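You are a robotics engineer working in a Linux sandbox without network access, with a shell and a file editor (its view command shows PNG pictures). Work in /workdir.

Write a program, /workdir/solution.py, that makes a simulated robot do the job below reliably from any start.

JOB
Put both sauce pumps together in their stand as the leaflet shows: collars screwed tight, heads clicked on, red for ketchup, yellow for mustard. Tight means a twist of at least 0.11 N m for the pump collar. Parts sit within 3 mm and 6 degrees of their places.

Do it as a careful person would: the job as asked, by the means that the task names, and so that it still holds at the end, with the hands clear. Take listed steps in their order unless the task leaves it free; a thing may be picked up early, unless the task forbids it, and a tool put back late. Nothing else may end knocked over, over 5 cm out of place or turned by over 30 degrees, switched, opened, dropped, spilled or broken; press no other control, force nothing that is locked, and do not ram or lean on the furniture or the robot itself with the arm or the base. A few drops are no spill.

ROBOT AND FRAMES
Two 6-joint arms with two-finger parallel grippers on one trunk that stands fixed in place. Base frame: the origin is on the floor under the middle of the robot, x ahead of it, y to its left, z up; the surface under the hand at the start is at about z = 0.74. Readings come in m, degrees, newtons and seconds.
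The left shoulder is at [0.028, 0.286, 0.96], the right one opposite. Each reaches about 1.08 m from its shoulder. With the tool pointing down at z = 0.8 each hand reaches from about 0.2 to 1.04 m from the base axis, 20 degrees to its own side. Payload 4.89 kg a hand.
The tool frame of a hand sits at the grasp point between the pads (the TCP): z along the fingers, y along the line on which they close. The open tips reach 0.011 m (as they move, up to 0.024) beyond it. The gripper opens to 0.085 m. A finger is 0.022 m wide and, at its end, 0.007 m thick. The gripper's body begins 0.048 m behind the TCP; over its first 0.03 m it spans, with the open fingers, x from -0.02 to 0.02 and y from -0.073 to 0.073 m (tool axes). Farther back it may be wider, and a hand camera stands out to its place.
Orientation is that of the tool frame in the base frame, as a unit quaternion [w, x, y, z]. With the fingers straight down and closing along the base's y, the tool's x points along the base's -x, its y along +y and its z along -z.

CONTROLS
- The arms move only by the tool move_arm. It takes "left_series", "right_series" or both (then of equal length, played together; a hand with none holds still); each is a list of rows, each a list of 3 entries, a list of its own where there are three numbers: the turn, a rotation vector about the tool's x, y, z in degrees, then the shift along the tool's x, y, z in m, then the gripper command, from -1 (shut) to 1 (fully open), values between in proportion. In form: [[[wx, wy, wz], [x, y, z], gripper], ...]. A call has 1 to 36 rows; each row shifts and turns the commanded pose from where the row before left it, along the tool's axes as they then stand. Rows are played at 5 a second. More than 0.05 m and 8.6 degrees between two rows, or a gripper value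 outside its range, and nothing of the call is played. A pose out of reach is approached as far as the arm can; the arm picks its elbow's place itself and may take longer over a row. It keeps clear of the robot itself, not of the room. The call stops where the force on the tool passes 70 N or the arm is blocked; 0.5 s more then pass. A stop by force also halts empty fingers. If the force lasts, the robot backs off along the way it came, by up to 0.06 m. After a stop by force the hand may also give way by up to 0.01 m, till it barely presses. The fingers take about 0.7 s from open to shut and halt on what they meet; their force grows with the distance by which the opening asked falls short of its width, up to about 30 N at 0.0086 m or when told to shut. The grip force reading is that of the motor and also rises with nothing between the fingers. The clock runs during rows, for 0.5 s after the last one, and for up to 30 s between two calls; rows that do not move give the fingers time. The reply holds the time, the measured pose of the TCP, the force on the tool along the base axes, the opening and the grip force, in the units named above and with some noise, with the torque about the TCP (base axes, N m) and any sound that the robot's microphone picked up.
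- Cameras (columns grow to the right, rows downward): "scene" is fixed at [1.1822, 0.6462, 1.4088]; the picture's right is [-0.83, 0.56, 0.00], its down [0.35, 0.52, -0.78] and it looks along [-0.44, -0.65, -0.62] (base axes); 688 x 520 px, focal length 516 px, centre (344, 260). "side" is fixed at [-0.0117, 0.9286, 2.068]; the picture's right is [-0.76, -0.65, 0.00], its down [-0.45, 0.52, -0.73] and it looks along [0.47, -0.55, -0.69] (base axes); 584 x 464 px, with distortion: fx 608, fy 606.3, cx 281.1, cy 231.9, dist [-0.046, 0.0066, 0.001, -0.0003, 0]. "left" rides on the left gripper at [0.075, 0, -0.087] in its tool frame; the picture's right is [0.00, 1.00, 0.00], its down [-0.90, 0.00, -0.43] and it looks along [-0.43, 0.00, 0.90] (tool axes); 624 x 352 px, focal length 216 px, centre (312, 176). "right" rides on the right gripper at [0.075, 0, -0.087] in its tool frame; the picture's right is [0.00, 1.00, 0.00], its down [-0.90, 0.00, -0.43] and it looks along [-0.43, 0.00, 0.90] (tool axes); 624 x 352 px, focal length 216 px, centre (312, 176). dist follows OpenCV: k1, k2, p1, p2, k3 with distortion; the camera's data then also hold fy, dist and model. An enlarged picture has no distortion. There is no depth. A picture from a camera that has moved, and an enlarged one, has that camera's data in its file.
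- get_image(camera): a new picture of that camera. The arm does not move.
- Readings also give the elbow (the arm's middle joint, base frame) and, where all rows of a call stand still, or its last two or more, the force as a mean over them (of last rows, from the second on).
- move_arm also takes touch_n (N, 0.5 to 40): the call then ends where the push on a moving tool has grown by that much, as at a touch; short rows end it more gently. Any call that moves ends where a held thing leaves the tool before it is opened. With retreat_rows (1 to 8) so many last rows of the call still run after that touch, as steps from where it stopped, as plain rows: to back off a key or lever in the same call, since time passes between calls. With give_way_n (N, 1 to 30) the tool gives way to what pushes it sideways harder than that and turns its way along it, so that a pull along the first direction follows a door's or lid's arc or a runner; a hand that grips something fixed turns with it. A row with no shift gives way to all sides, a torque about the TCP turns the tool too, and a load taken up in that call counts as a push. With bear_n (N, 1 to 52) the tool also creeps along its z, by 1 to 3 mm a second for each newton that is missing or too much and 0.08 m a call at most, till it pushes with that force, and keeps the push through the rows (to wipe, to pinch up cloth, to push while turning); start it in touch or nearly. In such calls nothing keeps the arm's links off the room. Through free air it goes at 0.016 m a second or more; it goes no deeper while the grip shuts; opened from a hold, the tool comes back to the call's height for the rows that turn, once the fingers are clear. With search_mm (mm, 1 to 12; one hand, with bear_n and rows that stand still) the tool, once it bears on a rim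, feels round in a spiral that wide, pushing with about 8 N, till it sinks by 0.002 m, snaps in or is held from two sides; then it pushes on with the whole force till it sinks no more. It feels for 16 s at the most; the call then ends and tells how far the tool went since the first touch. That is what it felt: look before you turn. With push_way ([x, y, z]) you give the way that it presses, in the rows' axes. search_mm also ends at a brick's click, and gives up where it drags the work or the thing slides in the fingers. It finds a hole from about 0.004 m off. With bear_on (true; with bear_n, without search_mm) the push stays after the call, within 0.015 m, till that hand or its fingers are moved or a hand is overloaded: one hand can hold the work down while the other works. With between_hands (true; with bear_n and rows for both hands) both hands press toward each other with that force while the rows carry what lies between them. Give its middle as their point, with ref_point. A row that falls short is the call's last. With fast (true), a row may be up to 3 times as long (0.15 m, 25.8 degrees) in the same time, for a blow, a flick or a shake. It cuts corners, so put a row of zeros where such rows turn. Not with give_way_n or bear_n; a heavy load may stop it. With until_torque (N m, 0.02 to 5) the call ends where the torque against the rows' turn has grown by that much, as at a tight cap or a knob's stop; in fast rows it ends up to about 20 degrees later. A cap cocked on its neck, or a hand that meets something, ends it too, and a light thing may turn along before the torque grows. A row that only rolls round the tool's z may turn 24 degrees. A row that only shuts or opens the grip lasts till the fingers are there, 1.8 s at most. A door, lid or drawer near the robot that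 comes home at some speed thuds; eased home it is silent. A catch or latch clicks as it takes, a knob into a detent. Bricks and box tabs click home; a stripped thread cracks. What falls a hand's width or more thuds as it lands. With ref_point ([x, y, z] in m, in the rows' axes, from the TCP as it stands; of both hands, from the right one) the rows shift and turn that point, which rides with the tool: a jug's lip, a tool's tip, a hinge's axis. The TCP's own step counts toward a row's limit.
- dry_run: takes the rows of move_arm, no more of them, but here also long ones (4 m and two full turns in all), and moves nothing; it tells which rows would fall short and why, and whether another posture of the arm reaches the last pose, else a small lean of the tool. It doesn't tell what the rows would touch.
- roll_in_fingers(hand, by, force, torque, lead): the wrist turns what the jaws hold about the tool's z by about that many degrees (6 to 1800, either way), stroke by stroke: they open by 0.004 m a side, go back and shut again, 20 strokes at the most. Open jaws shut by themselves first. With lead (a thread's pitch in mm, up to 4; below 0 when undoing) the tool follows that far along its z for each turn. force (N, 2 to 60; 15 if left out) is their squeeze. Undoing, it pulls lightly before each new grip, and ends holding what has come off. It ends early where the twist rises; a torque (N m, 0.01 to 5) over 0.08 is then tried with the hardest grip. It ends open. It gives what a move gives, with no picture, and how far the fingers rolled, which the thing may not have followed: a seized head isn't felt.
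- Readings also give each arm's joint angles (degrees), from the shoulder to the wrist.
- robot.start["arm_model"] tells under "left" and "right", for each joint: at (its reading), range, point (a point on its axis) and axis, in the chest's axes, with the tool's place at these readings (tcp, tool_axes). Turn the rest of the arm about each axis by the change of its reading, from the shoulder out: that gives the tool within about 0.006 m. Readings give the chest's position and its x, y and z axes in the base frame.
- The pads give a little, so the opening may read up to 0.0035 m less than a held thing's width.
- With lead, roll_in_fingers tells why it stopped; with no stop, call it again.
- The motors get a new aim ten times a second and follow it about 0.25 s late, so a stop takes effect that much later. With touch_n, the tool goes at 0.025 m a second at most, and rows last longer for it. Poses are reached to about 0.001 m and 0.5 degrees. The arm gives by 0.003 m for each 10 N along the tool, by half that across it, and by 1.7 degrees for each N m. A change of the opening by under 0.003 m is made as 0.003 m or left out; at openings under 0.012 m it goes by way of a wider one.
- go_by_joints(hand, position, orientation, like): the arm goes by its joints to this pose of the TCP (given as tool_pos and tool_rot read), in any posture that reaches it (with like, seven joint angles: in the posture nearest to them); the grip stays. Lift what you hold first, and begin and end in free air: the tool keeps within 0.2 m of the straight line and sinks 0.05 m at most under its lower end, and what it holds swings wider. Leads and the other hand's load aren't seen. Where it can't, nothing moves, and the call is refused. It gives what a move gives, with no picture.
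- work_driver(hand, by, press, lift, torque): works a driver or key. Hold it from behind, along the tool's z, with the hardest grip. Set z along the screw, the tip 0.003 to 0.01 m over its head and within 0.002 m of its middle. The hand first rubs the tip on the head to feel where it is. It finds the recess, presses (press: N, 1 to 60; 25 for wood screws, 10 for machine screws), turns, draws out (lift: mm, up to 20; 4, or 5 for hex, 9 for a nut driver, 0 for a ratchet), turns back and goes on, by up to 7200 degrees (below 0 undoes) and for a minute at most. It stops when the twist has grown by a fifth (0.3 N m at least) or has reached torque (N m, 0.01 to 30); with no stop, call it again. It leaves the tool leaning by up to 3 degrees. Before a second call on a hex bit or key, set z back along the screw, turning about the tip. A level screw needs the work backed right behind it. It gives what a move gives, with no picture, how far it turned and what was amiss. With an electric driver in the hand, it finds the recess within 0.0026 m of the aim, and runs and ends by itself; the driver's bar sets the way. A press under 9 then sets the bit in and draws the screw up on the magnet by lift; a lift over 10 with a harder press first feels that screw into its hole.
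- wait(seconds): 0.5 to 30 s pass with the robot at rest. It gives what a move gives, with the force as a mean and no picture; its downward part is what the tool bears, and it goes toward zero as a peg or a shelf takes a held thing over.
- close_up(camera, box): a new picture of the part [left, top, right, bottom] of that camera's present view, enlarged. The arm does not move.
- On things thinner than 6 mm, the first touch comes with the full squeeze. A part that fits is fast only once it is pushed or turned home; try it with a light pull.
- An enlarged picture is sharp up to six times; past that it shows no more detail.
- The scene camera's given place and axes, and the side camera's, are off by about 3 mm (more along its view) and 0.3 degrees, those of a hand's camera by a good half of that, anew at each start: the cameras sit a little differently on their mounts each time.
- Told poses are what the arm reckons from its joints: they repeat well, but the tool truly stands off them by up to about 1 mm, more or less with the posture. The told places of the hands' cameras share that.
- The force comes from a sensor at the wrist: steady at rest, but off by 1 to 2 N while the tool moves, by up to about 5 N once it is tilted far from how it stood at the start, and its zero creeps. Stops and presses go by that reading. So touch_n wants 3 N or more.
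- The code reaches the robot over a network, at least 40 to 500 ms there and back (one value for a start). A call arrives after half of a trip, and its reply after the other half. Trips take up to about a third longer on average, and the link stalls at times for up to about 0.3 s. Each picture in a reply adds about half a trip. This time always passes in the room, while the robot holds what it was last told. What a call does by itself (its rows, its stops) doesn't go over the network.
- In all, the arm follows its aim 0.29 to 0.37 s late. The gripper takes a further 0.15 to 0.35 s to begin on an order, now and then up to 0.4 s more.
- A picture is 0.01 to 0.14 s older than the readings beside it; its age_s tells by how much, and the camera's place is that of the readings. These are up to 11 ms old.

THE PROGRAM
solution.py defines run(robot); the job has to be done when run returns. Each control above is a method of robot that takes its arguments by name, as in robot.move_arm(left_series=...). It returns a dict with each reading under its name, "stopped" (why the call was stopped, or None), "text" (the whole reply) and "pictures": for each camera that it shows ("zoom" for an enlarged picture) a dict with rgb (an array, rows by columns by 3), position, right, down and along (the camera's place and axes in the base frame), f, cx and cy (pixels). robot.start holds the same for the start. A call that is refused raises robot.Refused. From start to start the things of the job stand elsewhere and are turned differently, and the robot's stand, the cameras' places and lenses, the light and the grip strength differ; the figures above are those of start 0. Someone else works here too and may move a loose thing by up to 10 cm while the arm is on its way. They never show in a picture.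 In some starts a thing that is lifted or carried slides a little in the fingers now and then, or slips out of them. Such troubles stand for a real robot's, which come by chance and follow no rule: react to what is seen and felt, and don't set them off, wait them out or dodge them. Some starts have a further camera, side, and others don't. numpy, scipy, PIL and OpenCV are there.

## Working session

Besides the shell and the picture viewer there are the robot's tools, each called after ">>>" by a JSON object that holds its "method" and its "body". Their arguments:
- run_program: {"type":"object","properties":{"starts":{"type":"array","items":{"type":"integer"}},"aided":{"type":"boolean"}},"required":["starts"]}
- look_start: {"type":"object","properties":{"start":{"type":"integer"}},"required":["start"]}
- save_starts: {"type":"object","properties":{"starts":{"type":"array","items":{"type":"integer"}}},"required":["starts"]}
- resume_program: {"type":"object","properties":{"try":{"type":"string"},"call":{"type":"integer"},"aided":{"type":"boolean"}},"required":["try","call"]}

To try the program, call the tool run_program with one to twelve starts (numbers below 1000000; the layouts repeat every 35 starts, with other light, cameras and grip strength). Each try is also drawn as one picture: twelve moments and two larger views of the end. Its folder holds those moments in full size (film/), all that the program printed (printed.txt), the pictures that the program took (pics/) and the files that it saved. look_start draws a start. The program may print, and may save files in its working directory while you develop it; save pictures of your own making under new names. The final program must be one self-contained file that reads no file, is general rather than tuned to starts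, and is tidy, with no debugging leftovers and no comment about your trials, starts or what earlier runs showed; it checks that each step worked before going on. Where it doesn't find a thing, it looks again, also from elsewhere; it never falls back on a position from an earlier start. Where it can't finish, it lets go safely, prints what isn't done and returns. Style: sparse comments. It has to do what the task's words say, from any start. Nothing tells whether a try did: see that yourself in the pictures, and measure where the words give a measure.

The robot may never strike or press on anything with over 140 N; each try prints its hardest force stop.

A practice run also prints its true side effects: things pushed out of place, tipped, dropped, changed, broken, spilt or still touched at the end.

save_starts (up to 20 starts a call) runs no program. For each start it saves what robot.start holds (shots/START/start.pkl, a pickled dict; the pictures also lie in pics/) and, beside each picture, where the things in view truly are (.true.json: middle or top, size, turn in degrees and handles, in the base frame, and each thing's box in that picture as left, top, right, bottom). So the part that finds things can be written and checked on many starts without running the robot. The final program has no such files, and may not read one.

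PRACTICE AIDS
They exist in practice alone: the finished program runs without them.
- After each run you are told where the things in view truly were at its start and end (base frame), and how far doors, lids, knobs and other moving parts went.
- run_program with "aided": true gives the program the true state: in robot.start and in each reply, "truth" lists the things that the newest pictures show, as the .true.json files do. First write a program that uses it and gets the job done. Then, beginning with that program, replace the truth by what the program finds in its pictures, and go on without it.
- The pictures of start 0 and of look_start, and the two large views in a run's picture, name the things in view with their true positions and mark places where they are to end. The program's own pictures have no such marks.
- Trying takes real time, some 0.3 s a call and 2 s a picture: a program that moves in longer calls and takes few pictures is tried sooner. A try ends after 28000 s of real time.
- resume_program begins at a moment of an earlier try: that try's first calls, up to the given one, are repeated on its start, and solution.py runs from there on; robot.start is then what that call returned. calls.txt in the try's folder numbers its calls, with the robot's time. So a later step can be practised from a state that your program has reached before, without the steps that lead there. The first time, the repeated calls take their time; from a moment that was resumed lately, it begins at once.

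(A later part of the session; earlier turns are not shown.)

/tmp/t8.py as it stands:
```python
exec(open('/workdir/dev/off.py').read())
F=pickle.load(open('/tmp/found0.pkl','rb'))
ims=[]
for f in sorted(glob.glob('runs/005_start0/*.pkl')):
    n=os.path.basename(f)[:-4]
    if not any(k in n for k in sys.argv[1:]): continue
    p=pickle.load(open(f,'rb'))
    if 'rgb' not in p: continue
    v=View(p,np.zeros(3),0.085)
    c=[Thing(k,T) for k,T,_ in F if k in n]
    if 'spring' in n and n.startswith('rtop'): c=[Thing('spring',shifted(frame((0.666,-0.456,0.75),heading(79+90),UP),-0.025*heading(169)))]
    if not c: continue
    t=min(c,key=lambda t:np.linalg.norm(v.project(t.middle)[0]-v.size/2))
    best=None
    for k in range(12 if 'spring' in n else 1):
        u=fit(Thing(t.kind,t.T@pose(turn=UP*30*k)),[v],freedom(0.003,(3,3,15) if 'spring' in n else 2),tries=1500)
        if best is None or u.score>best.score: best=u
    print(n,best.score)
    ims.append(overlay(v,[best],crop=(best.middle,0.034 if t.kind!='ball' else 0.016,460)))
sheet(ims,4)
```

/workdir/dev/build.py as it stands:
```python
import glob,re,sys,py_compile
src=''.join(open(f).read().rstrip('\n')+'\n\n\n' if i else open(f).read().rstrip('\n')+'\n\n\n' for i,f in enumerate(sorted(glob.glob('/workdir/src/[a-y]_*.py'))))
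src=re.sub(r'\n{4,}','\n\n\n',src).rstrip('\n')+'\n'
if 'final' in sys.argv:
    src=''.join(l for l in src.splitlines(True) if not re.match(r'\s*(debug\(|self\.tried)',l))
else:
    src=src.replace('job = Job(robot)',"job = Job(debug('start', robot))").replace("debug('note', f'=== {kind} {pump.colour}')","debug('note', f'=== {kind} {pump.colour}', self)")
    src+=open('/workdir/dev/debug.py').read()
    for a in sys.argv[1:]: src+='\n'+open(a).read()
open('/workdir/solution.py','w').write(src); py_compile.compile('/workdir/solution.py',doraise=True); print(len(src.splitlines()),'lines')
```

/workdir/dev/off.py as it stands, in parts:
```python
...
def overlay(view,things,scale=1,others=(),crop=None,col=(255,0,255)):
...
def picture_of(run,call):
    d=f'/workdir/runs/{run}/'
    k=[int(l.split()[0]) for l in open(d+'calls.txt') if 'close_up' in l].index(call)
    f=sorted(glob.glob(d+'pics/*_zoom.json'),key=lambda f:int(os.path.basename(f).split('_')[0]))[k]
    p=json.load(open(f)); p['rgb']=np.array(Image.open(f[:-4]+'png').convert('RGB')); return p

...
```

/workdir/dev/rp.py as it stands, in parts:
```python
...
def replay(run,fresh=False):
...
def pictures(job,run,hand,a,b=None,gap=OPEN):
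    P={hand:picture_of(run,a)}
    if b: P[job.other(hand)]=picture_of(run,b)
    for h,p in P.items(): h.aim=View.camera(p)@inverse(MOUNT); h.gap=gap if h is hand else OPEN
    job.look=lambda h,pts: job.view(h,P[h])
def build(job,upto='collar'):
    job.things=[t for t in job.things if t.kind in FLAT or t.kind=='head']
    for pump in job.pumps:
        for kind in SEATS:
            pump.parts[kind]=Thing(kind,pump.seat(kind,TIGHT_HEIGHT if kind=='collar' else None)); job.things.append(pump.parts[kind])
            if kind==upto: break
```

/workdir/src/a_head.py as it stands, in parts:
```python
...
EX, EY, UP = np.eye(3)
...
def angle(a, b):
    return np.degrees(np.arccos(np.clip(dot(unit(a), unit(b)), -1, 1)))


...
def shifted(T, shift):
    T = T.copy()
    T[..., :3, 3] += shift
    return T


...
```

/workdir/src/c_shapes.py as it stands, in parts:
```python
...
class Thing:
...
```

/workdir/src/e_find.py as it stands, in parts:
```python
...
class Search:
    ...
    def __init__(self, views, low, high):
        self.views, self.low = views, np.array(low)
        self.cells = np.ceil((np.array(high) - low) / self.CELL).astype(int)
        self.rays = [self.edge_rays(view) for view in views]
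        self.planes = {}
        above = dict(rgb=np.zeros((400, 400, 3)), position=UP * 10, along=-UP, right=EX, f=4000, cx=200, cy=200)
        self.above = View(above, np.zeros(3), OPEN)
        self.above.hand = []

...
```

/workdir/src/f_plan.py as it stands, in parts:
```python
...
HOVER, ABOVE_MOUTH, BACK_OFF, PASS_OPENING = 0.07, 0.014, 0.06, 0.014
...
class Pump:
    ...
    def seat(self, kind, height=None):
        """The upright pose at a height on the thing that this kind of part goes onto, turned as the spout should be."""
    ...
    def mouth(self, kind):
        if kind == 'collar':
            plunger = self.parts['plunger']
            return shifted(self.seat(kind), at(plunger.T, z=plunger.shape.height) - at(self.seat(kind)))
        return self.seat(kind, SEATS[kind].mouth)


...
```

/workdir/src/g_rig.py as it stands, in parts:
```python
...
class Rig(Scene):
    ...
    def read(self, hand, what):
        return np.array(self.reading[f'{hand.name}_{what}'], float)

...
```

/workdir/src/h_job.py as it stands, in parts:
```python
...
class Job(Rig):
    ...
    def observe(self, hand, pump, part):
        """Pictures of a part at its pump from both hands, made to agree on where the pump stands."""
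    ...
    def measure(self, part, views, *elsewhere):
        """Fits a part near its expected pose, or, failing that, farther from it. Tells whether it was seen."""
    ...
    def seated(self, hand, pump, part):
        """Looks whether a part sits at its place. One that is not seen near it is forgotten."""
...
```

```bash
cd /workdir && sed -n 1,330p src/h_job.py
```

```text
# ---------------------------------------------------------------- the job

SEARCH_ORDER = (*FLAT, 'jar', 'cover', 'head', 'barrel', 'collar', 'plunger', 'spring', 'ball')
SCAN_SHIFTS = ((0, 0, 0), (-0.06, 0.04, 0), (-0.12, -0.04, 0))
LANDMARKS = {**{kind: seat.base for kind, seat in SEATS.items()}, 'cover': 'stand', 'head': 'cover'}
TWO_FACED = ('cover', 'collar', 'head')
SUNKEN = ('ball', 'spring')
PROBES = np.vstack([around(0.0012, 0, 6), around(0.0023, 0, 12)])
PITCH, TIGHT, TIGHT_HEIGHT = 0.003, 0.18, 94.5
ATTEMPTS = 14


def sure(thing):
    return thing.score > {'jar': 0.42, 'spring': 0.2, 'ball': 0.2}.get(thing.kind, 0.3)


def holds(gap, width):
    return max(0.45 * width, width - 0.007) < gap < width + 0.007


class Job(Rig):
    def __init__(self, robot):
        super().__init__(robot)
        self.pumps = [Pump(colour) for colour in WELLS]
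        self.mistaken, self.refused, self.shifts = [], [], cycle(SCAN_SHIFTS)

    def loose(self, *kinds):
        taken = [part for pump in self.pumps for part in pump.built()] + [hand.held for hand in self.hands.values()]
        return [thing for thing in self.things if thing.kind in kinds and thing not in taken]

    def others(self, *without):
        return solids_of([thing for thing in self.things if thing not in without])

    def nearest_hand(self, point):
        return self.hands['left' if point[1] > 0 else 'right']

    # ------------------------------------------------------------ looking round

    def survey(self, views):
        """Finds everything that is neither held nor on a pump, and tells whether nothing is missing or doubtful."""
        search = Search(views, (0.37, -0.65), (1.17, 0.65))
        built = [part for pump in self.pumps for part in pump.built()]
        held = [hand.held for hand in self.hands.values() if hand.held]
        known = [thing for thing in filter(sure, self.loose(*SEARCH_ORDER))
                 if search.confirms(thing, self.others(thing))]
        for thing in known + built:
            search.explain(thing)

        def credit(thing):
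            places = [place for kind, place in self.mistaken if kind == thing.kind]
            return 0.65 ** sum(np.linalg.norm(thing.middle - place) < 0.015 for place in places)

        for kind in SEARCH_ORDER:
            count = (1 if kind in FLAT else 2) - sum(thing.kind == kind for thing in known + held)
            known += search.find(kind, count, known, credit) if count else []
            if kind == 'stand':
                self.set_stand([thing for thing in known if thing.kind == kind])
                known += built
        self.things = known + held
        debug('survey', self, search.views)
        return len(self.things) == len(FLAT) + 2 * len(SEATS) and all(map(sure, self.loose(*SEATS)))

    def set_stand(self, found):
        if not found:
            raise Missing('the stand is not to be seen')
        stand = found[0]
        stand.T = frame((*stand.T[:2, 3], TABLE), UP, stand.T[:3, 0])
        for pump in self.pumps:
            for part in pump.built():
                part.T = stand.T @ inverse(pump.parts['stand'].T) @ part.T
            pump.parts['stand'] = stand
            pump.stand_over(at(pump.seat('jar')))

    def look_round(self):
        views = self.scan(next(self.shifts), 0)
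        if not self.survey(views):
            self.survey(views + self.scan(next(self.shifts), 0.13))

    def choose(self, pump, kind):
        """A part that lies on the pump already; else a head by its colour, or the part from that head's board."""
        parts = [part for part in self.loose(kind) if kind != 'head' or part.colour == pump.colour]
        if not parts:
            self.mistaken = []
            raise Missing(f'no {kind} is to be seen')
        heads = [(head.middle, 1 if head.colour == pump.colour else -1) for head in self.loose('head')]

        def remoteness(part):
            return sum(sign * np.linalg.norm(part.middle - place) for place, sign in heads) - 10 * pump.bears(part)

        return min(parts, key=remoteness)

    def doubt(self, part, trouble):
        """Forgets a part, and makes the next search think less of the like at that place."""
        self.mistaken.append((part.kind, part.middle))
        self.things.remove(part)
        return Missing(f'the {part.kind} {trouble}')

    def inspect(self, hand, part):
        """Measures a loose part, and what is next to it, from close by."""
        points = body(part)
        view = self.look(hand, points + 0.012 * unit(points - part.middle))
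        others, spread = self.others(part), freedom((0.003, 0.003, 0.001), (1, 1, 5) if part.level else 4)
        # The ball's reflections give many near matches.
        starts = [0, *around(0.003, 0, 6)] if part.kind == 'ball' else [0]
        trial = best_of([fit(Thing(part.kind, shifted(part.T, s)), [view], spread, others, 600) for s in starts], 0.08)
        refit(trial, [view], spread, others, not part.upright)
        if part.kind in TWO_FACED:
            # The hollow side has fainter edges, so it gets a handicap.
            both = trial, fit(trial.flipped(), [view], spread, others, 600)
            trial = max(both, key=lambda thing: thing.score * (1 - 0.08 * thing.axis @ unit(view.eye - part.middle)))
        score = 0.85 * trial.score if part.kind == 'spring' else judge(trial, [view], others)
        debug('fit', self, 'inspect', [view], trial, part.T, others, score)
        if score < 0.19 or part.kind == 'head' and trial.colour != part.colour:
            self.refused.append(hand.aim @ pose(UP * HOVER))
            raise self.doubt(part, 'is not where it was')
        for floor in (TABLE, BOARD_TOP):
            if abs(lowest(trial) - floor) < 0.0025:
                ray = trial.middle - view.eye
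                trial.T = shifted(trial.T, ray * (floor - lowest(trial)) / min(ray[2], -0.5 * np.linalg.norm(ray)))
        part.T = trial.T
        for thing in self.loose(*SEARCH_ORDER):
            if thing is not part and distance(points, thing.solids()).min() < 0.02:
                trial = fit(Thing(thing.kind, thing.T), [view], freedom((0.002, 0.002, 0), 0), self.others(thing))
                thing.T = trial.T if trial.score > 0.4 and trial.seen > 0.05 else thing.T

    # ------------------------------------------------------------ picking up

    def hover(self, part, pump, relay=False):
        """Brings a hand over a part, in a way that suits where it is to go, and returns the grasp, if there is any."""
        lift, hand = 0.05, None
        if pump and pump.bears(part):
            lift = max(lift, pump.mouth(part.kind)[2, 3] - lowest(part) + ABOVE_MOUTH)
        for looks_taken in range(5):
            grasp = hand and self.grasp(part, [hand], pump, lift, self.refused, relay)
            grasp = grasp or self.grasp(part, list(self.hands.values()), pump, lift, self.refused, relay)
            if grasp is None:
                return None
            if grasp.hand is hand and close(hand.aim, grasp.hover, 0.012 * looks_taken, 10 * looks_taken):
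                return grasp
            hand = grasp.hand
            debug('grasp', self, part, grasp)
            if pump and not relay:
                way = self.placing(hand, part, inverse(part.T) @ grasp.T, grasp.width, pump)[1]
                self.post_watcher(hand, pump, part.kind, way.hover, way.final, way.away, grasp.hover, grasp.T)
            self.make_room(hand, grasp.T, grasp.lifted)
            self.go(hand, grasp.hover, grasp.opening)
            self.inspect(hand, part)
        raise Trouble(f'the {part.kind} does not keep still')

    def pick(self, part, grasp):
        hand = grasp.hand
        hand.ask(grasp.opening)
        self.play({hand: line(hand.aim, grasp.hover, 0.01, 4) + [grasp.hover] * 2})
        self.creep(hand, (grasp.T @ pose(-UP * 0.008), 0.005), (grasp.T, 0.002))
        if close(self.tool(hand), grasp.T, 0.003, 2):
            if self.reading['stopped']:
                self.play({hand: [shifted(hand.aim, UP * 0.001)]})
            self.fingers(hand, 0)
            debug('note', f'shut {hand.gap * 1000:.1f} for {grasp.width * 1000:.1f}')
            if holds(hand.gap, grasp.width):
                hand.held, hand.hold, hand.width = part, inverse(part.T) @ grasp.T, grasp.width
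                if self.other(hand).held is part:
                    self.back_off(self.other(hand), self.other(hand).width + PASS_OPENING, BACK_OFF)
                    return hand
                if self.creep(hand, (grasp.lifted, 0.005), touch=12):
                    return hand
                self.creep(hand, (grasp.T, 0.003))
        self.refused.append(grasp.T)
        self.back_off(hand, grasp.opening, HOVER)
        raise Missing(f'the {part.kind} could not be taken')

    def hand_over(self, giver, pump):
        """Turns an overturned part the right way up by passing it to the other hand."""
        part, way = giver.held, self.passing(giver, giver.held, giver.hold, giver.width, pump)[1]
        if way is None:
            self.set_down(giver)
            raise Missing(f'the {part.kind} could not be handed over')
        meeting, grasp = way
        debug('note', f'hand over at {at(meeting) * 1000}')
        self.go(giver, meeting)
        hold = inverse(part.T) @ grasp.T
        self.go(grasp.hand, grasp.hover, grasp.opening, make_room=False)
        self.measure(part, [self.look(hand, body(part)) for hand in self.hands.values()])
        giver.hold = inverse(part.T) @ self.tool(giver)
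        return self.pick(part, Grasp(grasp.hand, part.T @ hold, grasp.width, grasp.opening, 0))

    def set_down(self, hand):
        part = hand.held
        way = self.placing(hand, part, hand.hold, hand.width, None)[1]
        if way is None:
            raise Trouble(f'there is no place for the {part.kind}')
        debug('note', f'set down {part.kind} at {at(way.final) * 1000} tilt {angle((way.final @ inverse(hand.hold))[:3, 2], UP):.0f}')
        self.go(hand, way.hover)
        above, below = shifted(way.final, UP * 0.006), shifted(way.final, -UP * 0.002)
        self.creep(hand, (way.hover, 1), (above, 0.004), (below, 0.001), touch=4)
        self.back_off(hand, way.opening, BACK_OFF)
        self.refused = []

    def free_up(self, part):
        """Moves a part that cannot be taken as it lies to a better place, or else what is next to it."""
        hand = self.nearest_hand(part.middle)
        self.go(hand, self.viewpoint(hand, body(part), 0.18, (80, 60)), OPEN)
        self.inspect(hand, part)
        for thing in sorted(self.loose(*SEATS), key=lambda thing: np.linalg.norm(thing.middle - part.middle)):
            grasp = np.linalg.norm(thing.middle - part.middle) < 0.11 and self.hover(thing, None)
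            if grasp:
                self.set_down(self.pick(thing, grasp))
                break

    def fetch(self, pump, kind):
        """Takes the next part for a pump, and returns the hand that has it."""
        part = self.choose(pump, kind)
        grasp = self.hover(part, pump)
        if grasp is None and kind == 'spring' and not part.upright:
            part.T = part.flipped().T
            grasp = self.hover(part, pump)
        if grasp is None and kind not in LYING and not part.upright:
            grasp = self.hover(part, pump, relay=True)
            if grasp:
                return self.hand_over(self.pick(part, grasp), pump)
        if grasp is None:
            self.free_up(part)
            grasp = self.hover(part, pump)
        if grasp is None:
            self.refused = []
            raise self.doubt(part, 'cannot be taken as it lies')
        return self.pick(part, grasp)

    # ------------------------------------------------------------ measuring at the pump

    def post_watcher(self, hand, pump, kind, T, *more):
        """Brings the other camera to where it sees the mouth across this hand's view from T, and out of its way."""
        watcher, mouth = self.other(hand), pump.mouth(kind)[:3, 3]
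        points = mouth + np.vstack([around(0.012, z) for z in (0.002, 0.02)])
        avoid = [solid for P in (T, shifted(T, UP * 0.05), *more) for solid in arm_solids(hand.name, P, OPEN)]
        goal = self.viewpoint(watcher, points, 0.27, (25, 38, 55), at(T @ MOUNT) - mouth, avoid, hand_solids(T, 0.04))
        if not close(watcher.aim, goal, 0.01, 3):
            self.go(watcher, goal, OPEN)

    def observe(self, hand, pump, part):
        """Pictures of a part at its pump from both hands, made to agree on where the pump stands."""
        landmark, mouth = pump.parts[LANDMARKS[part.kind]], pump.mouth(part.kind)[:3, 3]
        points, others = body(landmark), self.others(landmark)
        near = (np.linalg.norm((points - mouth)[:, :2], axis=1) < 0.055) & (points[:, 2] > points[:, 2].max() - 0.025)
        points = np.vstack([body(part), points[near]])
        own, side = self.look(hand, points), self.look(self.other(hand), points)
        turn, level = {'barrel': 5, 'stand': 0.3}.get(landmark.kind, 0), angle(own.eye - points[-1], UP) > 60
        spread = freedom((0.002, 0.002, 0.001 if level else 0), (0, 0, turn))
        mine = fit(Thing(landmark.kind, landmark.T), [own], spread, others, 600)
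        debug('fit', self, 'landmark', [own], mine, landmark.T, others)
        place = mine.T if mine.score > 0.25 and mine.seen > 0.04 else landmark.T
        sink = UP * (landmark.T - place)[2, 3]
        place, own.eye, own.tool = shifted(place, sink), own.eye + sink, shifted(own.tool, sink)
        twin = fit(Thing(landmark.kind, place), [side], freedom(0.002, 0), others, 800)
        debug('fit', self, 'twin', [side], twin, place, others)
        if twin.score < 0.2:
            raise Missing(f'the {landmark.kind} is not where it was')
        side.eye, move = side.eye + (place - twin.T)[:3, 3], place @ inverse(landmark.T)
        riders = [thing for each in (self.pumps if landmark.kind == 'stand' else [pump]) for thing in each.built()]
        for thing in {*riders, part} - {hand.held}:
            thing.T = move @ thing.T
        landmark.T = place
        if part.kind == 'cover':
            self.take_up_play(pump.parts['jar'], [own, side], (0.0007,), 0)
        elif part.kind in ('collar', 'head'):
            self.take_up_play(pump.parts['plunger'], [own, side], (0.001, 0.003), (1, 1, 0))
        return [own, side]

    def take_up_play(self, thing, views, reaches, lean):
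        """The jar may shift in its well, and the plunger may lean on its spring."""
        others = self.others(thing)
        spreads = [freedom((reach, reach, 0), lean) for reach in reaches]
        trial = best_of([fit(Thing(thing.kind, thing.T), views, spread, others, 800) for spread in spreads], 0.05)
        debug('fit', self, 'stem', views, trial, thing.T, others)
        if trial.score > 0.3 and trial.seen > 0.05:
            thing.T = trial.T

    def measure(self, part, views, *elsewhere):
        """Fits a part near its expected pose, or, failing that, farther from it. Tells whether it was seen."""
        others, best = self.others(part), None
        for k, T in enumerate([part.T, part.T, *elsewhere]):
            spread = freedom(0.005 if k else 0.0015, 0 if part.kind == 'ball' else 8 if k else 2)
            trial = refit(fit(Thing(part.kind, T), views, spread, others, 1500), views, spread * 0.5, others, False)
            best = trial if best is None or trial.score > best.score + 0.03 else best
            if k and best.score > 0.42:
                break
        debug('fit', self, 'part', views, best, part.T, others)
        part.T = best.T if best.score > 0.25 else part.T
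        return best.score > 0.25

    def seated(self, hand, pump, part):
        """Looks whether a part sits at its place. One that is not seen near it is forgotten."""
        if part.kind in SUNKEN:
            part.T = seat = pump.seat(part.kind)
            seen = self.in_bore(pump, part)
        else:
            views = self.observe(hand, pump, part)
            seat = pump.seat(part.kind)
            on_rim = pump.mouth(part.kind) @ inverse(seat) @ part.T
            seen = self.measure(part, views, shifted(seat, UP * 0.008), on_rim)
            seen = seen and (part.kind != 'head' or spout_shows(part, views, self.others(part)))
        if not seen:
            self.things.remove(part)
            return False
        off = (part.T - seat)[:3, 3]
        debug('note', f'seated: off {off * 1000} tilt {angle(part.axis, UP):.1f} yaw {wrap(bearing(part.T[:3, 0]) - bearing(seat[:3, 0])):.1f}')
        proud = off[2] > (0.0045 if part.kind == 'collar' else 0.0025)
        if proud or angle(part.axis, UP) > 4.5 or np.linalg.norm(off) > 0.006:
            return False
        part.T = frame((*part.T[:2, 3], seat[2, 3]), part.axis if part.kind == 'plunger' else UP, part.T[:3, 0])
        return True

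    def in_bore(self, pump, part):
        """Looks down the barrel: its foot is black without the ball, and so is its ledge without the spring."""
        barrel = pump.parts['barrel']
        top, hand = at(barrel.T, z=0.107), self.nearest_hand(barrel.middle)
        self.go(hand, self.viewpoint(hand, top + around(0.005, 0), 0.17, (89.9,)))
        self.play({hand: [hand.aim]})
        view = self.look(hand, top + around(0.024, 0))
        trial = fit(Thing('barrel', barrel.T), [view], freedom((0.002, 0.002, 0), (0, 0, 5)), tries=400)
        debug('fit', self, 'bore', [view], trial, barrel.T, ())
        if trial.score < 0.25:
            raise Missing('the barrel is not where it was')
        grey, steps = view.rgb.mean(2), np.arange(-1.5, 1.6, 0.25)

        def brightness(r, z, x=0, y=0):
            ring = apply(trial.T, (around(r, z, 40) + (x, y, 0)) * MM)
            return np.percentile(sample(grey, view.project(ring)[0][None]), 70)

        debug('note', f'bore {part.kind} {(brightness(4, 20) if part.kind == "ball" else min(brightness(10, 23, x, y) for x in steps for y in steps)) / brightness(11, 55):.2f}')
```

```bash
cd /workdir && sed -n 330,760p src/h_job.py
```

```text
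        debug('note', f'bore {part.kind} {(brightness(4, 20) if part.kind == "ball" else min(brightness(10, 23, x, y) for x in steps for y in steps)) / brightness(11, 55):.2f}')
        if part.kind == 'ball':
            return brightness(4, 20) > 0.5 * brightness(11, 55)
        return min(brightness(10, 23, x, y) for x in steps for y in steps) > 0.33 * brightness(11, 55)

    def landed(self, pump, kind):
        """Looks on the pump for a part that is nowhere on the table, and returns it if it sits right there."""
        part, hand = Thing(kind, pump.seat(kind), pump.colour), self.nearest_hand(at(pump.seat(kind)))
        self.things.append(part)
        if kind not in SUNKEN:
            self.go(hand, self.viewpoint(hand, at(pump.mouth(kind)) + around(0.012, 0.01), 0.2, (55, 70)))
            self.post_watcher(hand, pump, kind, hand.aim)
        return part if self.seated(hand, pump, part) else None

    # ------------------------------------------------------------ putting on

    def align(self, hand, pump):
        """Brings the held part over its mouth, by what both cameras show."""
        part = hand.held
        way = self.placing(hand, part, hand.hold, hand.width, pump)[1]
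        for _ in range(4):
            if way is None:
                break
            self.post_watcher(hand, pump, part.kind, way.hover, way.final, way.away)
            if not close(hand.aim, way.hover, 0.02, 10):
                self.go(hand, shifted(way.hover, UP * 0.025))
            arrived = self.creep(hand, (way.hover, 0.005), (way.hover, 1))
            views = self.observe(hand, pump, part)
            slid = [shifted(part.T, -UP * length) for length in (0.009, 0.018)]
            swung = [turned(part.T, at(hand.aim, z=0.012), hand.aim[:3, 1] * turn)
                     for turn in (-18, 18) if part.kind != 'ball']
            if not self.measure(part, views, *slid, *swung):
                break
            hand.hold = inverse(part.T) @ views[0].tool
            way = self.placing(hand, part, hand.hold, hand.width, pump)[1]
            if arrived and way and close(hand.aim, way.hover, 0.003, 2.5):
                return way
        self.set_down(hand)
        raise Missing(f'the {part.kind} could not be lined up as it was held')

    def lower(self, hand, way, probes):
        """Lowers the held part through its mouth, feeling beside it where it catches, and tells whether it went in."""
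        depth = (way.entry - way.final)[2, 3]
        # A collar that has met the thread must not be lifted again: the barrel would come with it.
        enough = {'head': depth - 0.001, 'collar': 0.008}.get(hand.held.kind, 0.002)
        end = way.final if way.drop else shifted(way.final, -UP * 0.0012)
        legs = [(way.hover, 0.001), (way.hover, 1), (shifted(way.entry, UP * 0.004), 0.004)]
        if depth > 0.02:
            legs += [(shifted(way.entry, -UP * 0.004), 0.0015), (shifted(way.final, UP * 0.008), 0.004)]
        self.creep(hand, *[leg for leg in legs if leg[0][2, 3] > way.final[2, 3]], (end, 0.0015))
        for probe in [*probes, None]:
            short = (self.tool(hand) - way.final)[2, 3]
            debug('note', f'lowered: short {short * 1000:.1f} of depth {depth * 1000:.1f}, drop {way.drop * 1000:.1f}')
            if short < enough or probe is None:
                return short < enough
            start = shifted(way.final, probe + UP * (short + 0.002))
            self.play({hand: [shifted(hand.aim, UP * 0.002), start, start]})
            self.creep(hand, (shifted(end, probe), 0.0015))

    def click(self, hand, pump, way):
        """Pushes a head home; if the grip is too weak for that, the fingertips press on its top."""
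        self.creep(hand, (shifted(hand.aim, -UP * 0.02), 0.0015), touch=24)
        heard, head = 'snap' in self.reading['text'], hand.held
        self.back_off(hand, way.opening, BACK_OFF)
        head.T = pump.seat('head')
        if not heard:
            top = at(head.T, z=head.shape.height + fingertip(0))
            poses = frame(top, -UP, heading(np.arange(0, 360, 30)))
            costs = strain(hand.name, poses, shifted(poses, UP * BACK_OFF)) + travel(hand.name, hand.aim, poses)
            press = poses[np.argmin(costs)]
            self.go(hand, shifted(press, UP * 0.035))
            self.fingers(hand, 0)
            self.creep(hand, (shifted(press, UP * 0.012), 0.004), (shifted(press, -UP * 0.01), 0.0015), touch=28)
            self.play({hand: line(hand.aim, shifted(press, UP * BACK_OFF), 0.01)})
            self.fingers(hand, OPEN)

    def insert(self, hand, pump):
        part = hand.held
        for probes in ((), PROBES):
            way = self.align(hand, pump)
            if self.lower(hand, way, probes):
                break
            self.play({hand: line(hand.aim, way.hover, 0.005)})
        else:
            raise Trouble(f'the {part.kind} caught on its way down')
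        if part.kind == 'head':
            self.click(hand, pump, way)
        else:
            self.back_off(hand, way.opening, BACK_OFF)
            part.T = shifted(part.T, -UP * way.drop)
        if not self.seated(hand, pump, part):
            raise Missing(f'the {part.kind} does not sit right')
        return part

    def put_on(self, pump, kind):
        hand, part = next((hand for hand in self.hands.values() if hand.held), None), None
        one_short = len(self.loose(kind)) < sum(kind not in other.parts for other in self.pumps)
        if hand is None and one_short and not any(map(pump.bears, self.loose(kind))):
            part = self.landed(pump, kind)
        pump.parts[kind] = part or self.insert(hand or self.fetch(pump, kind), pump)

    # ------------------------------------------------------------ the collar

    @contextmanager
    def reached_in(self, hand, goal, opening, length):
        """The hand goes straight on to the goal, and lets go and draws back whatever happens there."""
        try:
            if not self.creep(hand, (goal @ pose(-UP * length), 0.002), (goal, 0.005)):
                raise Trouble(f'the {hand.name} hand met something at the pump')
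            yield
        finally:
            self.back_off(hand, opening, length)

    def clamp(self, hand, width):
        self.fingers(hand, 0)
        debug('note', f'clamp {hand.gap * 1000:.1f}')
        if not holds(hand.gap, width):
            raise Trouble(f'the {hand.name} hand has no hold at the pump')

    def offset(self, view, thing, spread, starts=(0,)):
        """How far a built part is off its known place, as this picture has it."""
        others = self.others(thing)
        trial = best_of([fit(Thing(thing.kind, shifted(thing.T, s)), [view], spread, others, 600) for s in starts])
        debug('fit', self, 'offset', [view], trial, thing.T, others)
        if trial.score < 0.2:
            raise Missing(f'the {thing.kind} is not where it was')
        return (trial.T - thing.T)[:3, 3]

    def screw(self, turner, first, span):
        """One stroke on the collar, in small steps once it bites. Tells whether the collar got tight."""
        def turned_on(T, degrees, pitch=PITCH):
            return shifted(turned(T, at(T, z=TURN_PIVOT), -UP * degrees), -UP * pitch * degrees / 360)

        def torque():
            lever = TURN_PIVOT * turner.aim[:3, 2]
            return (self.read(turner, 'ft_torque') - np.cross(lever, self.read(turner, 'force')))[2]

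        self.play({turner: [turner.aim] * 2})
        idle, used, twist, bites = torque(), 0, 0, 0
        self.clamp(turner, TURN_WIDTH)
        while twist < TIGHT and used < span + (12 if bites else -4):
            if bites:
                self.play({turner: [turned_on(turner.aim, 3 if twist > 0.1 else 6)] * 3})
            else:
                turns = np.linspace(0, span - used, int((span - used) / 8) + 2)[1:]
                if not self.play({turner: [turned_on(turner.aim, turn) for turn in turns]}, until_torque=0.08):
                    bites = 5
            used = wrap(bearing(first[:3, 1]) - bearing(turner.aim[:3, 1]) - 150) + 150
            twist = abs(torque() - idle)
            bites = 4 if twist > 0.06 else max(bites - 1, 0)
            debug('note', f'twist {twist:.3f} at {used:.0f}')
        if twist < TIGHT:
            self.fingers(turner, TURN_OPENING)
            self.play({turner: [turned_on(first, turn, 0) for turn in np.arange(used, 0, -STROKE_STEP)] + [first] * 2})
        return twist >= TIGHT

    def side_look(self, hand, pump):
        """How far the pump is off its known place, and how high the collar stands over the barrel's hexagon."""
        cover, collar = pump.parts['cover'], pump.parts['collar']
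        view = self.look(hand, np.vstack([body(cover), body(collar)]))
        off = self.offset(view, cover, freedom((0.001, 0.002, 0.001), 0, hand.aim[:3, :3]))
        collar.T = pump.seat('collar', TIGHT_HEIGHT)
        gap = (self.offset(view, collar, freedom(0.001, 0), off + np.outer((0, 0.003, 0.006), UP)) - off)[2]
        collar.T = shifted(collar.T, UP * gap)
        debug('note', f'collar gap {gap * 1000:.1f}')
        return off, gap

    def on_collar(self, hand, collar, grip):
        """The grip on the collar, corrected by a look from where the hand hovers."""
        view = self.look(hand, body(collar) + 0.01 * unit(body(collar) - collar.middle))
        off = self.offset(view, collar, freedom((0.002, 0.002, 0.001), 0))
        return shifted(grip, (at(collar.T) + off - at(grip, z=TURN_PIVOT)) * (1, 1, 0))

    def screw_down(self, turner, collar, stroke):
        self.go(turner, stroke[0] @ pose(-UP * TURN_AWAY), TURN_OPENING, make_room=False)
        first, span = self.on_collar(turner, collar, stroke[0]), STROKE_STEP * (len(stroke) - 1)
        with self.reached_in(turner, first, TURN_OPENING, TURN_AWAY):
            return any(self.screw(turner, first, span) for _ in range(1400 // span))

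    def tighten(self, pump):
        """One hand keeps the barrel from turning while the other screws the collar down."""
        holder, hold, stroke = self.wrench(pump, self.refused)
        self.refused.append(hold)
        turner, across = self.other(holder), hold[:3, 1]
        debug('note', f'holder {holder.name} way {bearing(hold[:3, 2]):.0f} stroke {len(stroke) * 8 - 8} lean {angle(stroke[0][:3, 2], -UP):.0f}')
        if clearance(turner.name, turner.aim, turner.skin(0.012), arm_solids(holder.name, hold, OPEN)) < 0.02:
            self.park(turner)
        self.go(holder, hold @ pose(-UP * HOLD_AWAY), HOLD_OPENING)
        off, gap = self.side_look(holder, pump)
        if not pump.tight:
            with self.reached_in(holder, shifted(hold, across * (across @ off)), HOLD_OPENING, HOLD_AWAY):
                self.clamp(holder, HOLD_WIDTH)
                pump.tight = self.screw_down(turner, pump.parts['collar'], stroke)
            _, gap = self.side_look(holder, pump)
        pump.tight = pump.tight and gap < 0.002
        if not pump.tight:
            raise Trouble('the collar is not down and tight')

    def off_axis(self, hand, pump, grips):
        """How far the collar stands off the middle of its well, by two looks that each tell this across their sight."""
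        stand, collar, spread = pump.parts['stand'], pump.parts['collar'], freedom(0.002, 0)
        well, starts, across = at(pump.seat('jar')), [0, *around(0.004, 0, 6)], []
        for grip in grips:
            self.go(hand, grip @ pose(-UP * TURN_AWAY), TURN_OPENING)
            view = self.look(hand, np.vstack([body(collar), well + around(0.055, 0), well + around(0.055, 0.042)]))
            off = at(collar.T) + self.offset(view, collar, spread, starts) - well - self.offset(view, stand, spread)
            across.append(grip[:3, 1] @ off)
        off = np.r_[np.linalg.solve(grips[:, :2, 1], across), 0]
        debug('note', f'off axis {(off * 1000).round(2).tolist()}')
        pump.stand_over(well + off)
        return off

    def centre(self, pump):
        """The play of jar, cover and barrel adds up: shifts the barrel, by its collar, over the middle of the well."""
        hand, grips = self.crossed_grips(pump)
        self.make_room(hand, *grips)
        for tolerance in (0.0007, 0.0008, 0.001, 0.0015):
            off = self.off_axis(hand, pump, grips)
            if np.linalg.norm(off) < tolerance:
                return
            grips = grips[::-1]
            with self.reached_in(hand, self.on_collar(hand, pump.parts['collar'], grips[0]), TURN_OPENING, TURN_AWAY):
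                self.clamp(hand, TURN_WIDTH)
                self.creep(hand, (shifted(hand.aim, -off), 0.001))
                pump.stand_over(at(pump.seat('jar')))
        raise Trouble('the pump does not stand over the middle of its well')

    # ------------------------------------------------------------ the head

    def aim_spout(self, pump):
        """A head that is on turns with its plunger: brings its spout to the front, stroke by stroke."""
        def strokes():
            return np.linspace(0, np.clip(-pump.spout_error(), -50, 50), 12)

        def look(hand):
            if not self.seated(hand, pump, head):
                raise Missing('the head does not sit right')

        head = pump.parts['head']
        for _ in range(6):
            grasp = pump.spout_error() and self.turning_grasp(pump, strokes())
            if not grasp:
                break
            hand, hold = grasp.hand, inverse(head.T) @ grasp.T
            self.post_watcher(hand, pump, 'head', grasp.hover, grasp.T, head.T @ spin(strokes()[-1]) @ hold)
            self.go(hand, grasp.hover, grasp.opening)
            look(hand)
            with self.reached_in(hand, head.T @ hold, grasp.opening, HOVER):
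                self.clamp(hand, grasp.width)
                self.play({hand: head.T @ spin(strokes()) @ inverse(head.T) @ hand.aim})
                head.T = hand.aim @ inverse(hold)
            look(hand)
        if pump.spout_error():
            raise Trouble('the spout does not point to the front')

    # ------------------------------------------------------------ the whole

    def persist(self, step, *arguments):
        """Does a step; after a mishap does it again, with a new look round where that may help."""
        unsure, self.mistaken, self.refused = not self.things, [], []
        for attempt in range(ATTEMPTS):
            try:
                if unsure:
                    self.look_round()
                return step(*arguments)
            except Trouble as trouble:
                print(f'Mishap: {trouble}.')
                unsure = isinstance(trouble, Missing) or attempt % 2 == 1 or not self.things
                debug('trouble', self, trouble)
        raise Trouble('too many mishaps')

    def work(self):
        self.calibrate()
        for kind in SEATS:
            for pump in self.pumps:
                debug('note', f'=== {kind} {pump.colour}')
                self.persist(self.put_on, pump, kind)
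                if kind == 'collar':
                    self.persist(self.tighten, pump)
                    with suppress(Trouble):
                        self.persist(self.centre, pump)
        for pump in self.pumps:
            self.persist(self.aim_spout, pump)

    def stand_clear(self):
        for hand in self.hands.values():
            with suppress(Trouble):
                if hand.held:
                    self.set_down(hand)
            with suppress(Trouble):
                if hand.held:
                    self.creep(hand, (shifted(hand.aim, UP * (TABLE - lowest(hand.held))), 0.005), touch=4)
                    self.back_off(hand, min(hand.width + 0.016, OPEN), BACK_OFF)
        for hand in self.hands.values():
            with suppress(Trouble):
                self.park(hand)

    def left_to_do(self):
        for pump in self.pumps:
            steps = [f'put on the {kind}' for kind in SEATS if kind not in pump.parts]
            if not pump.tight:
                steps.append('tighten the collar')
            if 'head' in pump.parts and pump.spout_error():
                steps.append('turn the spout to the front')
            if steps:
                yield f'Not done on the {pump.colour} pump: ' + ', '.join(steps) + '.'


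def run(robot):
    job = Job(robot)
    try:
        job.work()
    except Exception as error:
        print(f'Stopped: {error}.')
    job.stand_clear()
    print('\n'.join(job.left_to_do()) or 'Both pumps are assembled.')
```

```bash
cd /workdir && cat dev/rp.py && cat dev/t14.py && cat runs/051_start1430/printed.txt | head -30 && sed -n 225,240p runs/051_start1430/calls.txt | cut -c1-200
```

```text
exec(open('/workdir/dev/t8.py').read().split('def one')[0])
def replay(run,fresh=False):
    d=f'/workdir/runs/{run}/'
    calls=[int(l.split()[0]) for l in open(d+'calls.txt') if 'close_up' in l]
    job=Job.__new__(Job); job.hands={}
    for k,n in enumerate(SIDE):
        v=View({**json.load(open(d+f'pics/000_{n}.json')),'rgb':np.array(Image.open(d+f'pics/000_{n}.png').convert('RGB'))},np.zeros(3),0.085)
        job.hands[n]=Hand(n,v.tool,colour_cast(v)); job.hands[n].mount_error=find_mount_error(picture_of(run,calls[k]),0.0852)[0]
    job.things=[]; job.pumps=[Pump(c) for c in WELLS]; job.mistaken=[]; job.refused=[]
    f=f'/tmp/rp_{run}.pkl'
    if os.path.exists(f) and not fresh:
        job.things=[]
        for k,T,c,s in pickle.load(open(f,'rb')): job.things.append(Thing(k,T,c)); job.things[-1].score=s
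        job.set_stand([t for t in job.things if t.kind=='stand'])
    else:
        job.survey(first_views(run)); pickle.dump([(t.kind,t.T,t.colour,t.score) for t in job.things],open(f,'wb'))
    return job
def pictures(job,run,hand,a,b=None,gap=OPEN):
    P={hand:picture_of(run,a)}
    if b: P[job.other(hand)]=picture_of(run,b)
    for h,p in P.items(): h.aim=View.camera(p)@inverse(MOUNT); h.gap=gap if h is hand else OPEN
    job.look=lambda h,pts: job.view(h,P[h])
def build(job,upto='collar'):
    job.things=[t for t in job.things if t.kind in FLAT or t.kind=='head']
    for pump in job.pumps:
        for kind in SEATS:
            pump.parts[kind]=Thing(kind,pump.seat(kind,TIGHT_HEIGHT if kind=='collar' else None)); job.things.append(pump.parts[kind])
            if kind==upto: break
exec(open('/workdir/dev/rp.py').read())
run='051_start1426'; job=replay(run,'fresh' in sys.argv); L,R=job.hands.values(); red,yel=job.pumps
head=[t for t in job.loose('head') if t.colour=='red'][0]
print('survey',head.middle*1000,f'spout {bearing(head.T[:3,0]):.0f} tilt {angle(head.axis,UP):.0f} score {head.score:.2f}  (true spout {-98-90})')
build(job); ims=[]
def debug(what,*a):
    if what=='note': print(a[0])
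    if what!='fit': return
    _,tag,views,t,before,others,*s=a
    print(f'   {tag} {t.kind} s{t.score:.2f} seen {t.seen:.2f} at {t.middle*1000} spout {bearing(t.T[:3,0]):.0f} tilt {angle(t.axis,UP):.1f}',s)
    if t.kind=='head': ims.extend(overlay(v,[t],0.75,others) for v in views)
W=pickle.load(open('/tmp/wrong.pkl','rb')) if os.path.exists('/tmp/wrong.pkl') else head.T
pickle.dump(W,open('/tmp/wrong.pkl','wb'))
for c in (429,563,595):
    head.T=W; pictures(job,run,L,c,gap=0.05); t=time.time(); job.inspect(L,head); print(time.time()-t)
pictures(job,run,L,608,609,0.033); head.T=shifted(red.mouth('head'),UP*0.014); L.held=head
t=time.time(); job.measure(head,job.observe(L,red,head)); print(time.time()-t); L.held=None
pictures(job,run,L,614,615,0.045); head.T=red.seat('head'); print(job.seated(L,red,head))
h=[t for t in job.loose('head') if t.colour=='yellow'][0]; pictures(job,run,R,631,632,0.045); h.T=yel.seat('head'); print(job.seated(R,yel,h))
while len(ims)%3: ims.append(ims[0]*0)
cv2.imwrite('/tmp/m.png',np.vstack([np.hstack(ims[i:i+3]) for i in range(0,len(ims),3)])[...,::-1])
Mishap: the plunger does not sit right.
Mishap: the plunger is not where it was.
Mishap: the plunger is not where it was.
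Mishap: the plunger cannot be taken as it lies.
Mishap: the plunger is not where it was.
Both pumps are assembled.
225 473.3 s move_arm
226 474.8 s move_arm
227 477.5 s move_arm
228 483.0 s move_arm
229 484.9 s move_arm
230 485.0 s close_up
231 485.2 s close_up
232 490.6 s move_arm
233 491.7 s move_arm
234 493.8 s move_arm
235 493.9 s close_up
236 494.1 s close_up
237 499.7 s move_arm
238 502.3 s move_arm
239 502.4 s close_up
240 502.7 s close_up
```

```bash
cd /workdir && cat dev/t8.py | head -60; cat dev/pics.py; grep -n "class Pump" -A75 src/f_plan.py | head -130
```

```text
exec(open('/workdir/dev/off.py').read())
from multiprocessing import Pool
def debug(*a): pass
def first_views(run):
    d=f'/workdir/runs/{run}/'
    calls=[int(l.split()[0]) for l in open(d+'calls.txt') if 'close_up' in l]
    P=[picture_of(run,c) for c in calls[:18]]
    me=[find_mount_error(p,0.0852)[0] for p in P[:2]]
    cast=[colour_cast(View({**json.load(open(d+f'pics/000_{n}.json')),'rgb':np.array(Image.open(d+f'pics/000_{n}.png').convert('RGB'))},np.zeros(3),0.085)) for n in SIDE]
    V=[View(p,me[k%2],0.0852,cast[k%2]) for k,p in enumerate(P[2:])]
    for k,v in enumerate(V): v.hand=v.hand+hand_solids(V[k^1].tool,0.085)
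    return V
def one(run):
    V=first_views(run)
    se=Search(V,(0.37,-0.65),(1.17,0.65)); known=[]; msg=[]
    for kind in SEARCH_ORDER:
        n=1 if kind in FLAT else 2
        F=se.find(kind,n,known,lambda t:1); known+=F
        if kind in FLAT: msg.append(f'{kind[:3]} '+' '.join(f'{t.score:.2f}' for t in F)); continue
        def tag(t):
            far=distance(t.middle[None],solids_of([k for k in known if k.kind in FLOORS[:2]]),0.3)[0]
            return f'{t.score:.2f}'+(f't{angle(t.axis,UP):.0f}' if angle(t.axis,UP)>4 else '')+(f'F{far*100:.0f}' if far>0.06 else '')
        rest=[t for t in se.tried if all(np.linalg.norm(t.middle-f.middle)>0.03 for f in F)]
        msg.append(f'{kind[:3]} '+' '.join(map(tag,F))+(' MISSING' if len(F)<n else '')+(f' ({tag(max(rest,key=lambda t:t.score))})' if rest else ''))
    return f'{run} '+'; '.join(msg)
if __name__=='__main__':
    S=sys.argv[1:]
    with Pool(2) as p:
        for m in p.imap(one,S): print(m,flush=True)
exec(open('/workdir/dev/off.py').read())
run=sys.argv[1]; ims=[]
for c in map(int,sys.argv[2:]):
    p=picture_of(run,c); im=cv2.resize(p['rgb'],(468,264),interpolation=cv2.INTER_AREA)
    cv2.putText(im,str(c),(4,16),0,0.55,(255,0,255),2); ims.append(im)
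while len(ims)%3: ims.append(ims[0]*0)
cv2.imwrite('/tmp/m.png',np.vstack([np.hstack(ims[i:i+3]) for i in range(0,len(ims),3)])[...,::-1])
180:class Pump:
181-    def __init__(self, colour):
182-        self.colour, self.parts, self.tight = colour, {}, False
183-
184-    def built(self):
185-        return [part for kind, part in self.parts.items() if kind != 'stand']
186-
187-    def stand_over(self, point):
188-        for part in self.built():
189-            part.T = shifted(part.T, (point - at(part.T)) * (1, 1, 0))
190-
191-    def bears(self, thing):
192-        return np.linalg.norm((thing.middle - self.seat('jar')[:3, 3])[:2]) < 0.05
193-
194-    def seat(self, kind, height=None):
195-        """The upright pose at a height on the thing that this kind of part goes onto, turned as the spout should be."""
196-        seat = SEATS[kind]
197-        base = self.parts[seat.base]
198-        point = at(base.T, WELLS[self.colour] * MM if kind == 'jar' else 0, 0, seat.mouth * MM)
199-        if kind == 'collar':
200-            point = at(base.T, z=base.shape.height)
201-        level = base.T[2, 3] + (seat.height if height is None else height) * MM
202-        return frame((*point[:2], level), UP, -self.parts['stand'].T[:3, 1])
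203-
204-    def spout_error(self):
205-        """By how many degrees the spout is off the front; zero where that is too little to matter."""
206-        error = wrap(bearing(self.parts['head'].T[:3, 0]) - bearing(self.seat('head')[:3, 0]))
207-        return error if abs(error) > 3 else 0
208-
209-    def mouth(self, kind):
210-        if kind == 'collar':
211-            plunger = self.parts['plunger']
212-            return shifted(self.seat(kind), at(plunger.T, z=plunger.shape.height) - at(self.seat(kind)))
213-        return self.seat(kind, SEATS[kind].mouth)
214-
215-
216-class Hand:
217-    def __init__(self, name, T, cast=1):
218-        self.name, self.aim, self.cast, self.gap, self.grip = name, T, cast, OPEN, 1.0
219-        self.held = self.hold = self.width = None
220-        self.bias, self.mount_error, self.calm = np.zeros(6), np.zeros(3), 1
221-
222-    def ask(self, opening):
223-        self.gap, self.grip = opening, min(2 * opening / OPEN - 1, 1.0)
224-
225-    def skin(self, step):
226-        points = [skin(self.gap, step)]
227-        if self.held:
228-            points += [apply(inverse(self.hold), solid.skin(step)) for solid in self.held.shape.solids]
229-        return np.vstack(points)
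230-
231-
232-class Placing:
233-    """The tool's poses for putting a part, held with the grip G, through a mouth to its seat."""
234-
235-    def __init__(self, seat, mouth, G, opening, drop=0.0):
236-        self.opening, self.drop = opening, drop
237-        self.final, self.entry = shifted(seat @ G, UP * drop), mouth @ G
238-        self.hover = shifted(self.entry, UP * ABOVE_MOUTH)
239-        self.away = self.final @ pose(-UP * BACK_OFF)
240-
241-
242-class Grasp:
243-    def __init__(self, hand, T, width, opening, lift):
244-        self.hand, self.T, self.width, self.opening = hand, T, width, opening
245-        self.hover, self.lifted = T @ pose(-UP * HOVER), shifted(T, UP * lift)
246-
247-
248-class Scene:
249-    """What is known to stand where, and plans for the arms among it."""
250-
251-    def __init__(self, hands):
252-        self.hands, self.things = hands, []
253-
254-    def obstacles(self, *without, sunk=FLOOR_CREDIT):
255-        out = []
```

```bash
cd /workdir && export OMP_NUM_THREADS=1 && python3 dev/build.py >/dev/null; cat > dev/t15.py <<'EOF'
exec(open('/workdir/dev/rp.py').read())
run='051_start1430'; job=replay(run,'fresh' in sys.argv); L,R=job.hands.values(); red,yel=job.pumps
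build(job,'spring'); ims=[]
def debug(what,*a):
    if what=='note': print(a[0])
    if what!='fit': return
    _,tag,views,t,before,others,*s=a
    print(f'   {tag} {t.kind} s{t.score:.2f} seen {t.seen:.2f} at {(t.middle*1000).round(1)} moved {((t.T-before)[:3,3]*1000).round(1)} tilt {angle(t.axis,UP):.1f}',s)
    ims.extend(overlay(v,[t],0.75,others) for v in views)
for c in (230,231,235,236):
    p=picture_of(run,c); print(c,np.round(p['position'],3),np.round(p['along'],2))
for p in job.pumps: print(p.colour,p.seat('plunger')[:3,3])
print([l for l in open(f'runs/{run}/calls.txt')][233:238])
import glob
print(glob.glob(f'runs/{run}/pics/23[056]*'))
EOF
python3 dev/t15.py; python3 dev/build.py final; cat runs/051_start1430/pics/235*.json
```

```text
230 [ 0.78 -0.09  0.88] [0.7  0.69 0.18]
231 [0.64 0.08 0.99] [ 0.77  0.24 -0.59]
235 [ 0.74 -0.13  0.85] [0.7  0.7  0.18]
236 [0.64 0.08 0.99] [ 0.77  0.24 -0.59]
red [ 0.87 -0.    0.84]
yellow [0.88 0.12 0.84]
['234 493.8 s move_arm\n', '235 493.9 s close_up\n', '236 494.1 s close_up\n', '237 499.7 s move_arm\n', '238 502.3 s move_arm\n']
[]
2194 linescat: 'runs/051_start1430/pics/235*.json': No such file or directory
```

```bash
cd /workdir && export OMP_NUM_THREADS=1 && python3 dev/build.py >/dev/null; cat > dev/t15.py <<'EOF'
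exec(open('/workdir/dev/rp.py').read())
run='051_start1430'; job=replay(run,'fresh' in sys.argv); L,R=job.hands.values(); red,yel=job.pumps
build(job,'spring'); ims=[]
def debug(what,*a):
    if what=='note': print(a[0])
    if what!='fit': return
    _,tag,views,t,before,others,*s=a
    print(f'   {tag} {t.kind} s{t.score:.2f} seen {t.seen:.2f} at {(t.middle*1000).round(1)} moved {((t.T-before)[:3,3]*1000).round(1)} tilt {angle(t.axis,UP):.1f}',s)
    ims.extend(overlay(v,[t],0.6,others) for v in views)
pl=Thing('plunger',shifted(yel.mouth('plunger'),UP*ABOVE_MOUTH)); job.things.append(pl); R.held=pl
pictures(job,run,R,230,231,0.012); job.measure(pl,job.observe(R,yel,pl)); R.held=None
for k in range(3):
    pictures(job,run,R,235,236,0.03); pl.T=shifted(yel.seat('plunger'),UP*0.0005*k); print(job.seated(R,yel,pl), pl in job.things)
    if pl not in job.things: job.things.append(pl)
ims=ims[:8]
while len(ims)%4: ims.append(ims[0]*0)
cv2.imwrite('/tmp/m.png',np.vstack([np.hstack(ims[i:i+4]) for i in range(0,len(ims),4)])[...,::-1])
EOF
python3 dev/t15.py; python3 dev/build.py final
```

```text
   landmark barrel s0.44 seen 0.34 at [881.1 118.7 817.3] moved [-1.   0.5  0.3] tilt 0.0 []
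   twin barrel s0.00 seen 0.00 at [881.1 118.7 817. ] moved [0. 0. 0.] tilt 0.0 []
2194 linesTraceback (most recent call last):
  File "/workdir/dev/t15.py", line 11, in <module>
    pictures(job,run,R,230,231,0.012); job.measure(pl,job.observe(R,yel,pl)); R.held=None
                                                      ~~~~~~~~~~~^^^^^^^^^^
  File "/workdir/src/h_job.py", line 257, in observe
    raise Missing(f'the {landmark.kind} is not where it was')
Missing: the barrel is not where it was
```

```bash
cd /workdir && export OMP_NUM_THREADS=1 && python3 dev/build.py >/dev/null; sed -i 's/yel\.mouth/red.mouth/; s/R,yel,pl/R,red,pl/g; s/yel\.seat/red.seat/' dev/t15.py; python3 dev/t15.py; python3 dev/build.py final
```

```text
   landmark barrel s0.42 seen 0.34 at [868.   -1.  817.2] moved [-0.7 -0.   0.2] tilt 0.0 []
   twin barrel s0.40 seen 0.40 at [868.8  -0.8 818.7] moved [0.8 0.2 1.7] tilt 0.0 []
   part plunger s0.46 seen 1.01 at [867.7  -1.2 922.1] moved [-2.   0.1 -0.9] tilt 1.6 []
   landmark barrel s0.42 seen 0.27 at [866.9  -1.7 817.7] moved [-1.1 -0.7  0.7] tilt 0.0 []
   twin barrel s0.34 seen 0.37 at [867.7  -1.  819. ] moved [0.9 0.7 2. ] tilt 0.0 []
   part plunger s0.56 seen 0.62 at [867.3  -1.5 876. ] moved [ 0.2 -0.6 -0. ] tilt 1.1 []
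seated: off [ 0.15 -0.57 -0.04] tilt 1.1 yaw -0.2
True True
   landmark barrel s0.43 seen 0.27 at [866.2  -2.5 817.6] moved [-0.7 -0.8  0.6] tilt 0.0 []
   twin barrel s0.34 seen 0.37 at [867.5  -0.9 819.2] moved [1.3 1.5 2.2] tilt 0.0 []
   part plunger s0.56 seen 0.64 at [866.5  -2.3 876.1] moved [ 0.2 -0.6 -0.4] tilt 1.1 []
seated: off [ 0.2  -0.57  0.08] tilt 1.1 yaw -0.3
True True
   landmark barrel s0.48 seen 0.28 at [865.6  -3.4 817.6] moved [-0.6 -0.9  0.6] tilt 0.0 []
   twin barrel s0.31 seen 0.37 at [867.   -2.  818.5] moved [1.4 1.5 1.5] tilt 0.0 []
   part plunger s0.59 seen 0.63 at [872.5  -4.4 877.8] moved [ 6.4 -1.5  0.8] tilt 1.1 []
seated: off [ 6.38 -1.47  1.76] tilt 1.1 yaw -1.4
False True
2194 lines
```

```bash
cd /workdir && python3 dev/build.py final && diff solution.py bak/solution_055.py && python3 /tmp/lint.py
```

```text
2194 lines
unused top run
undefined set()
```

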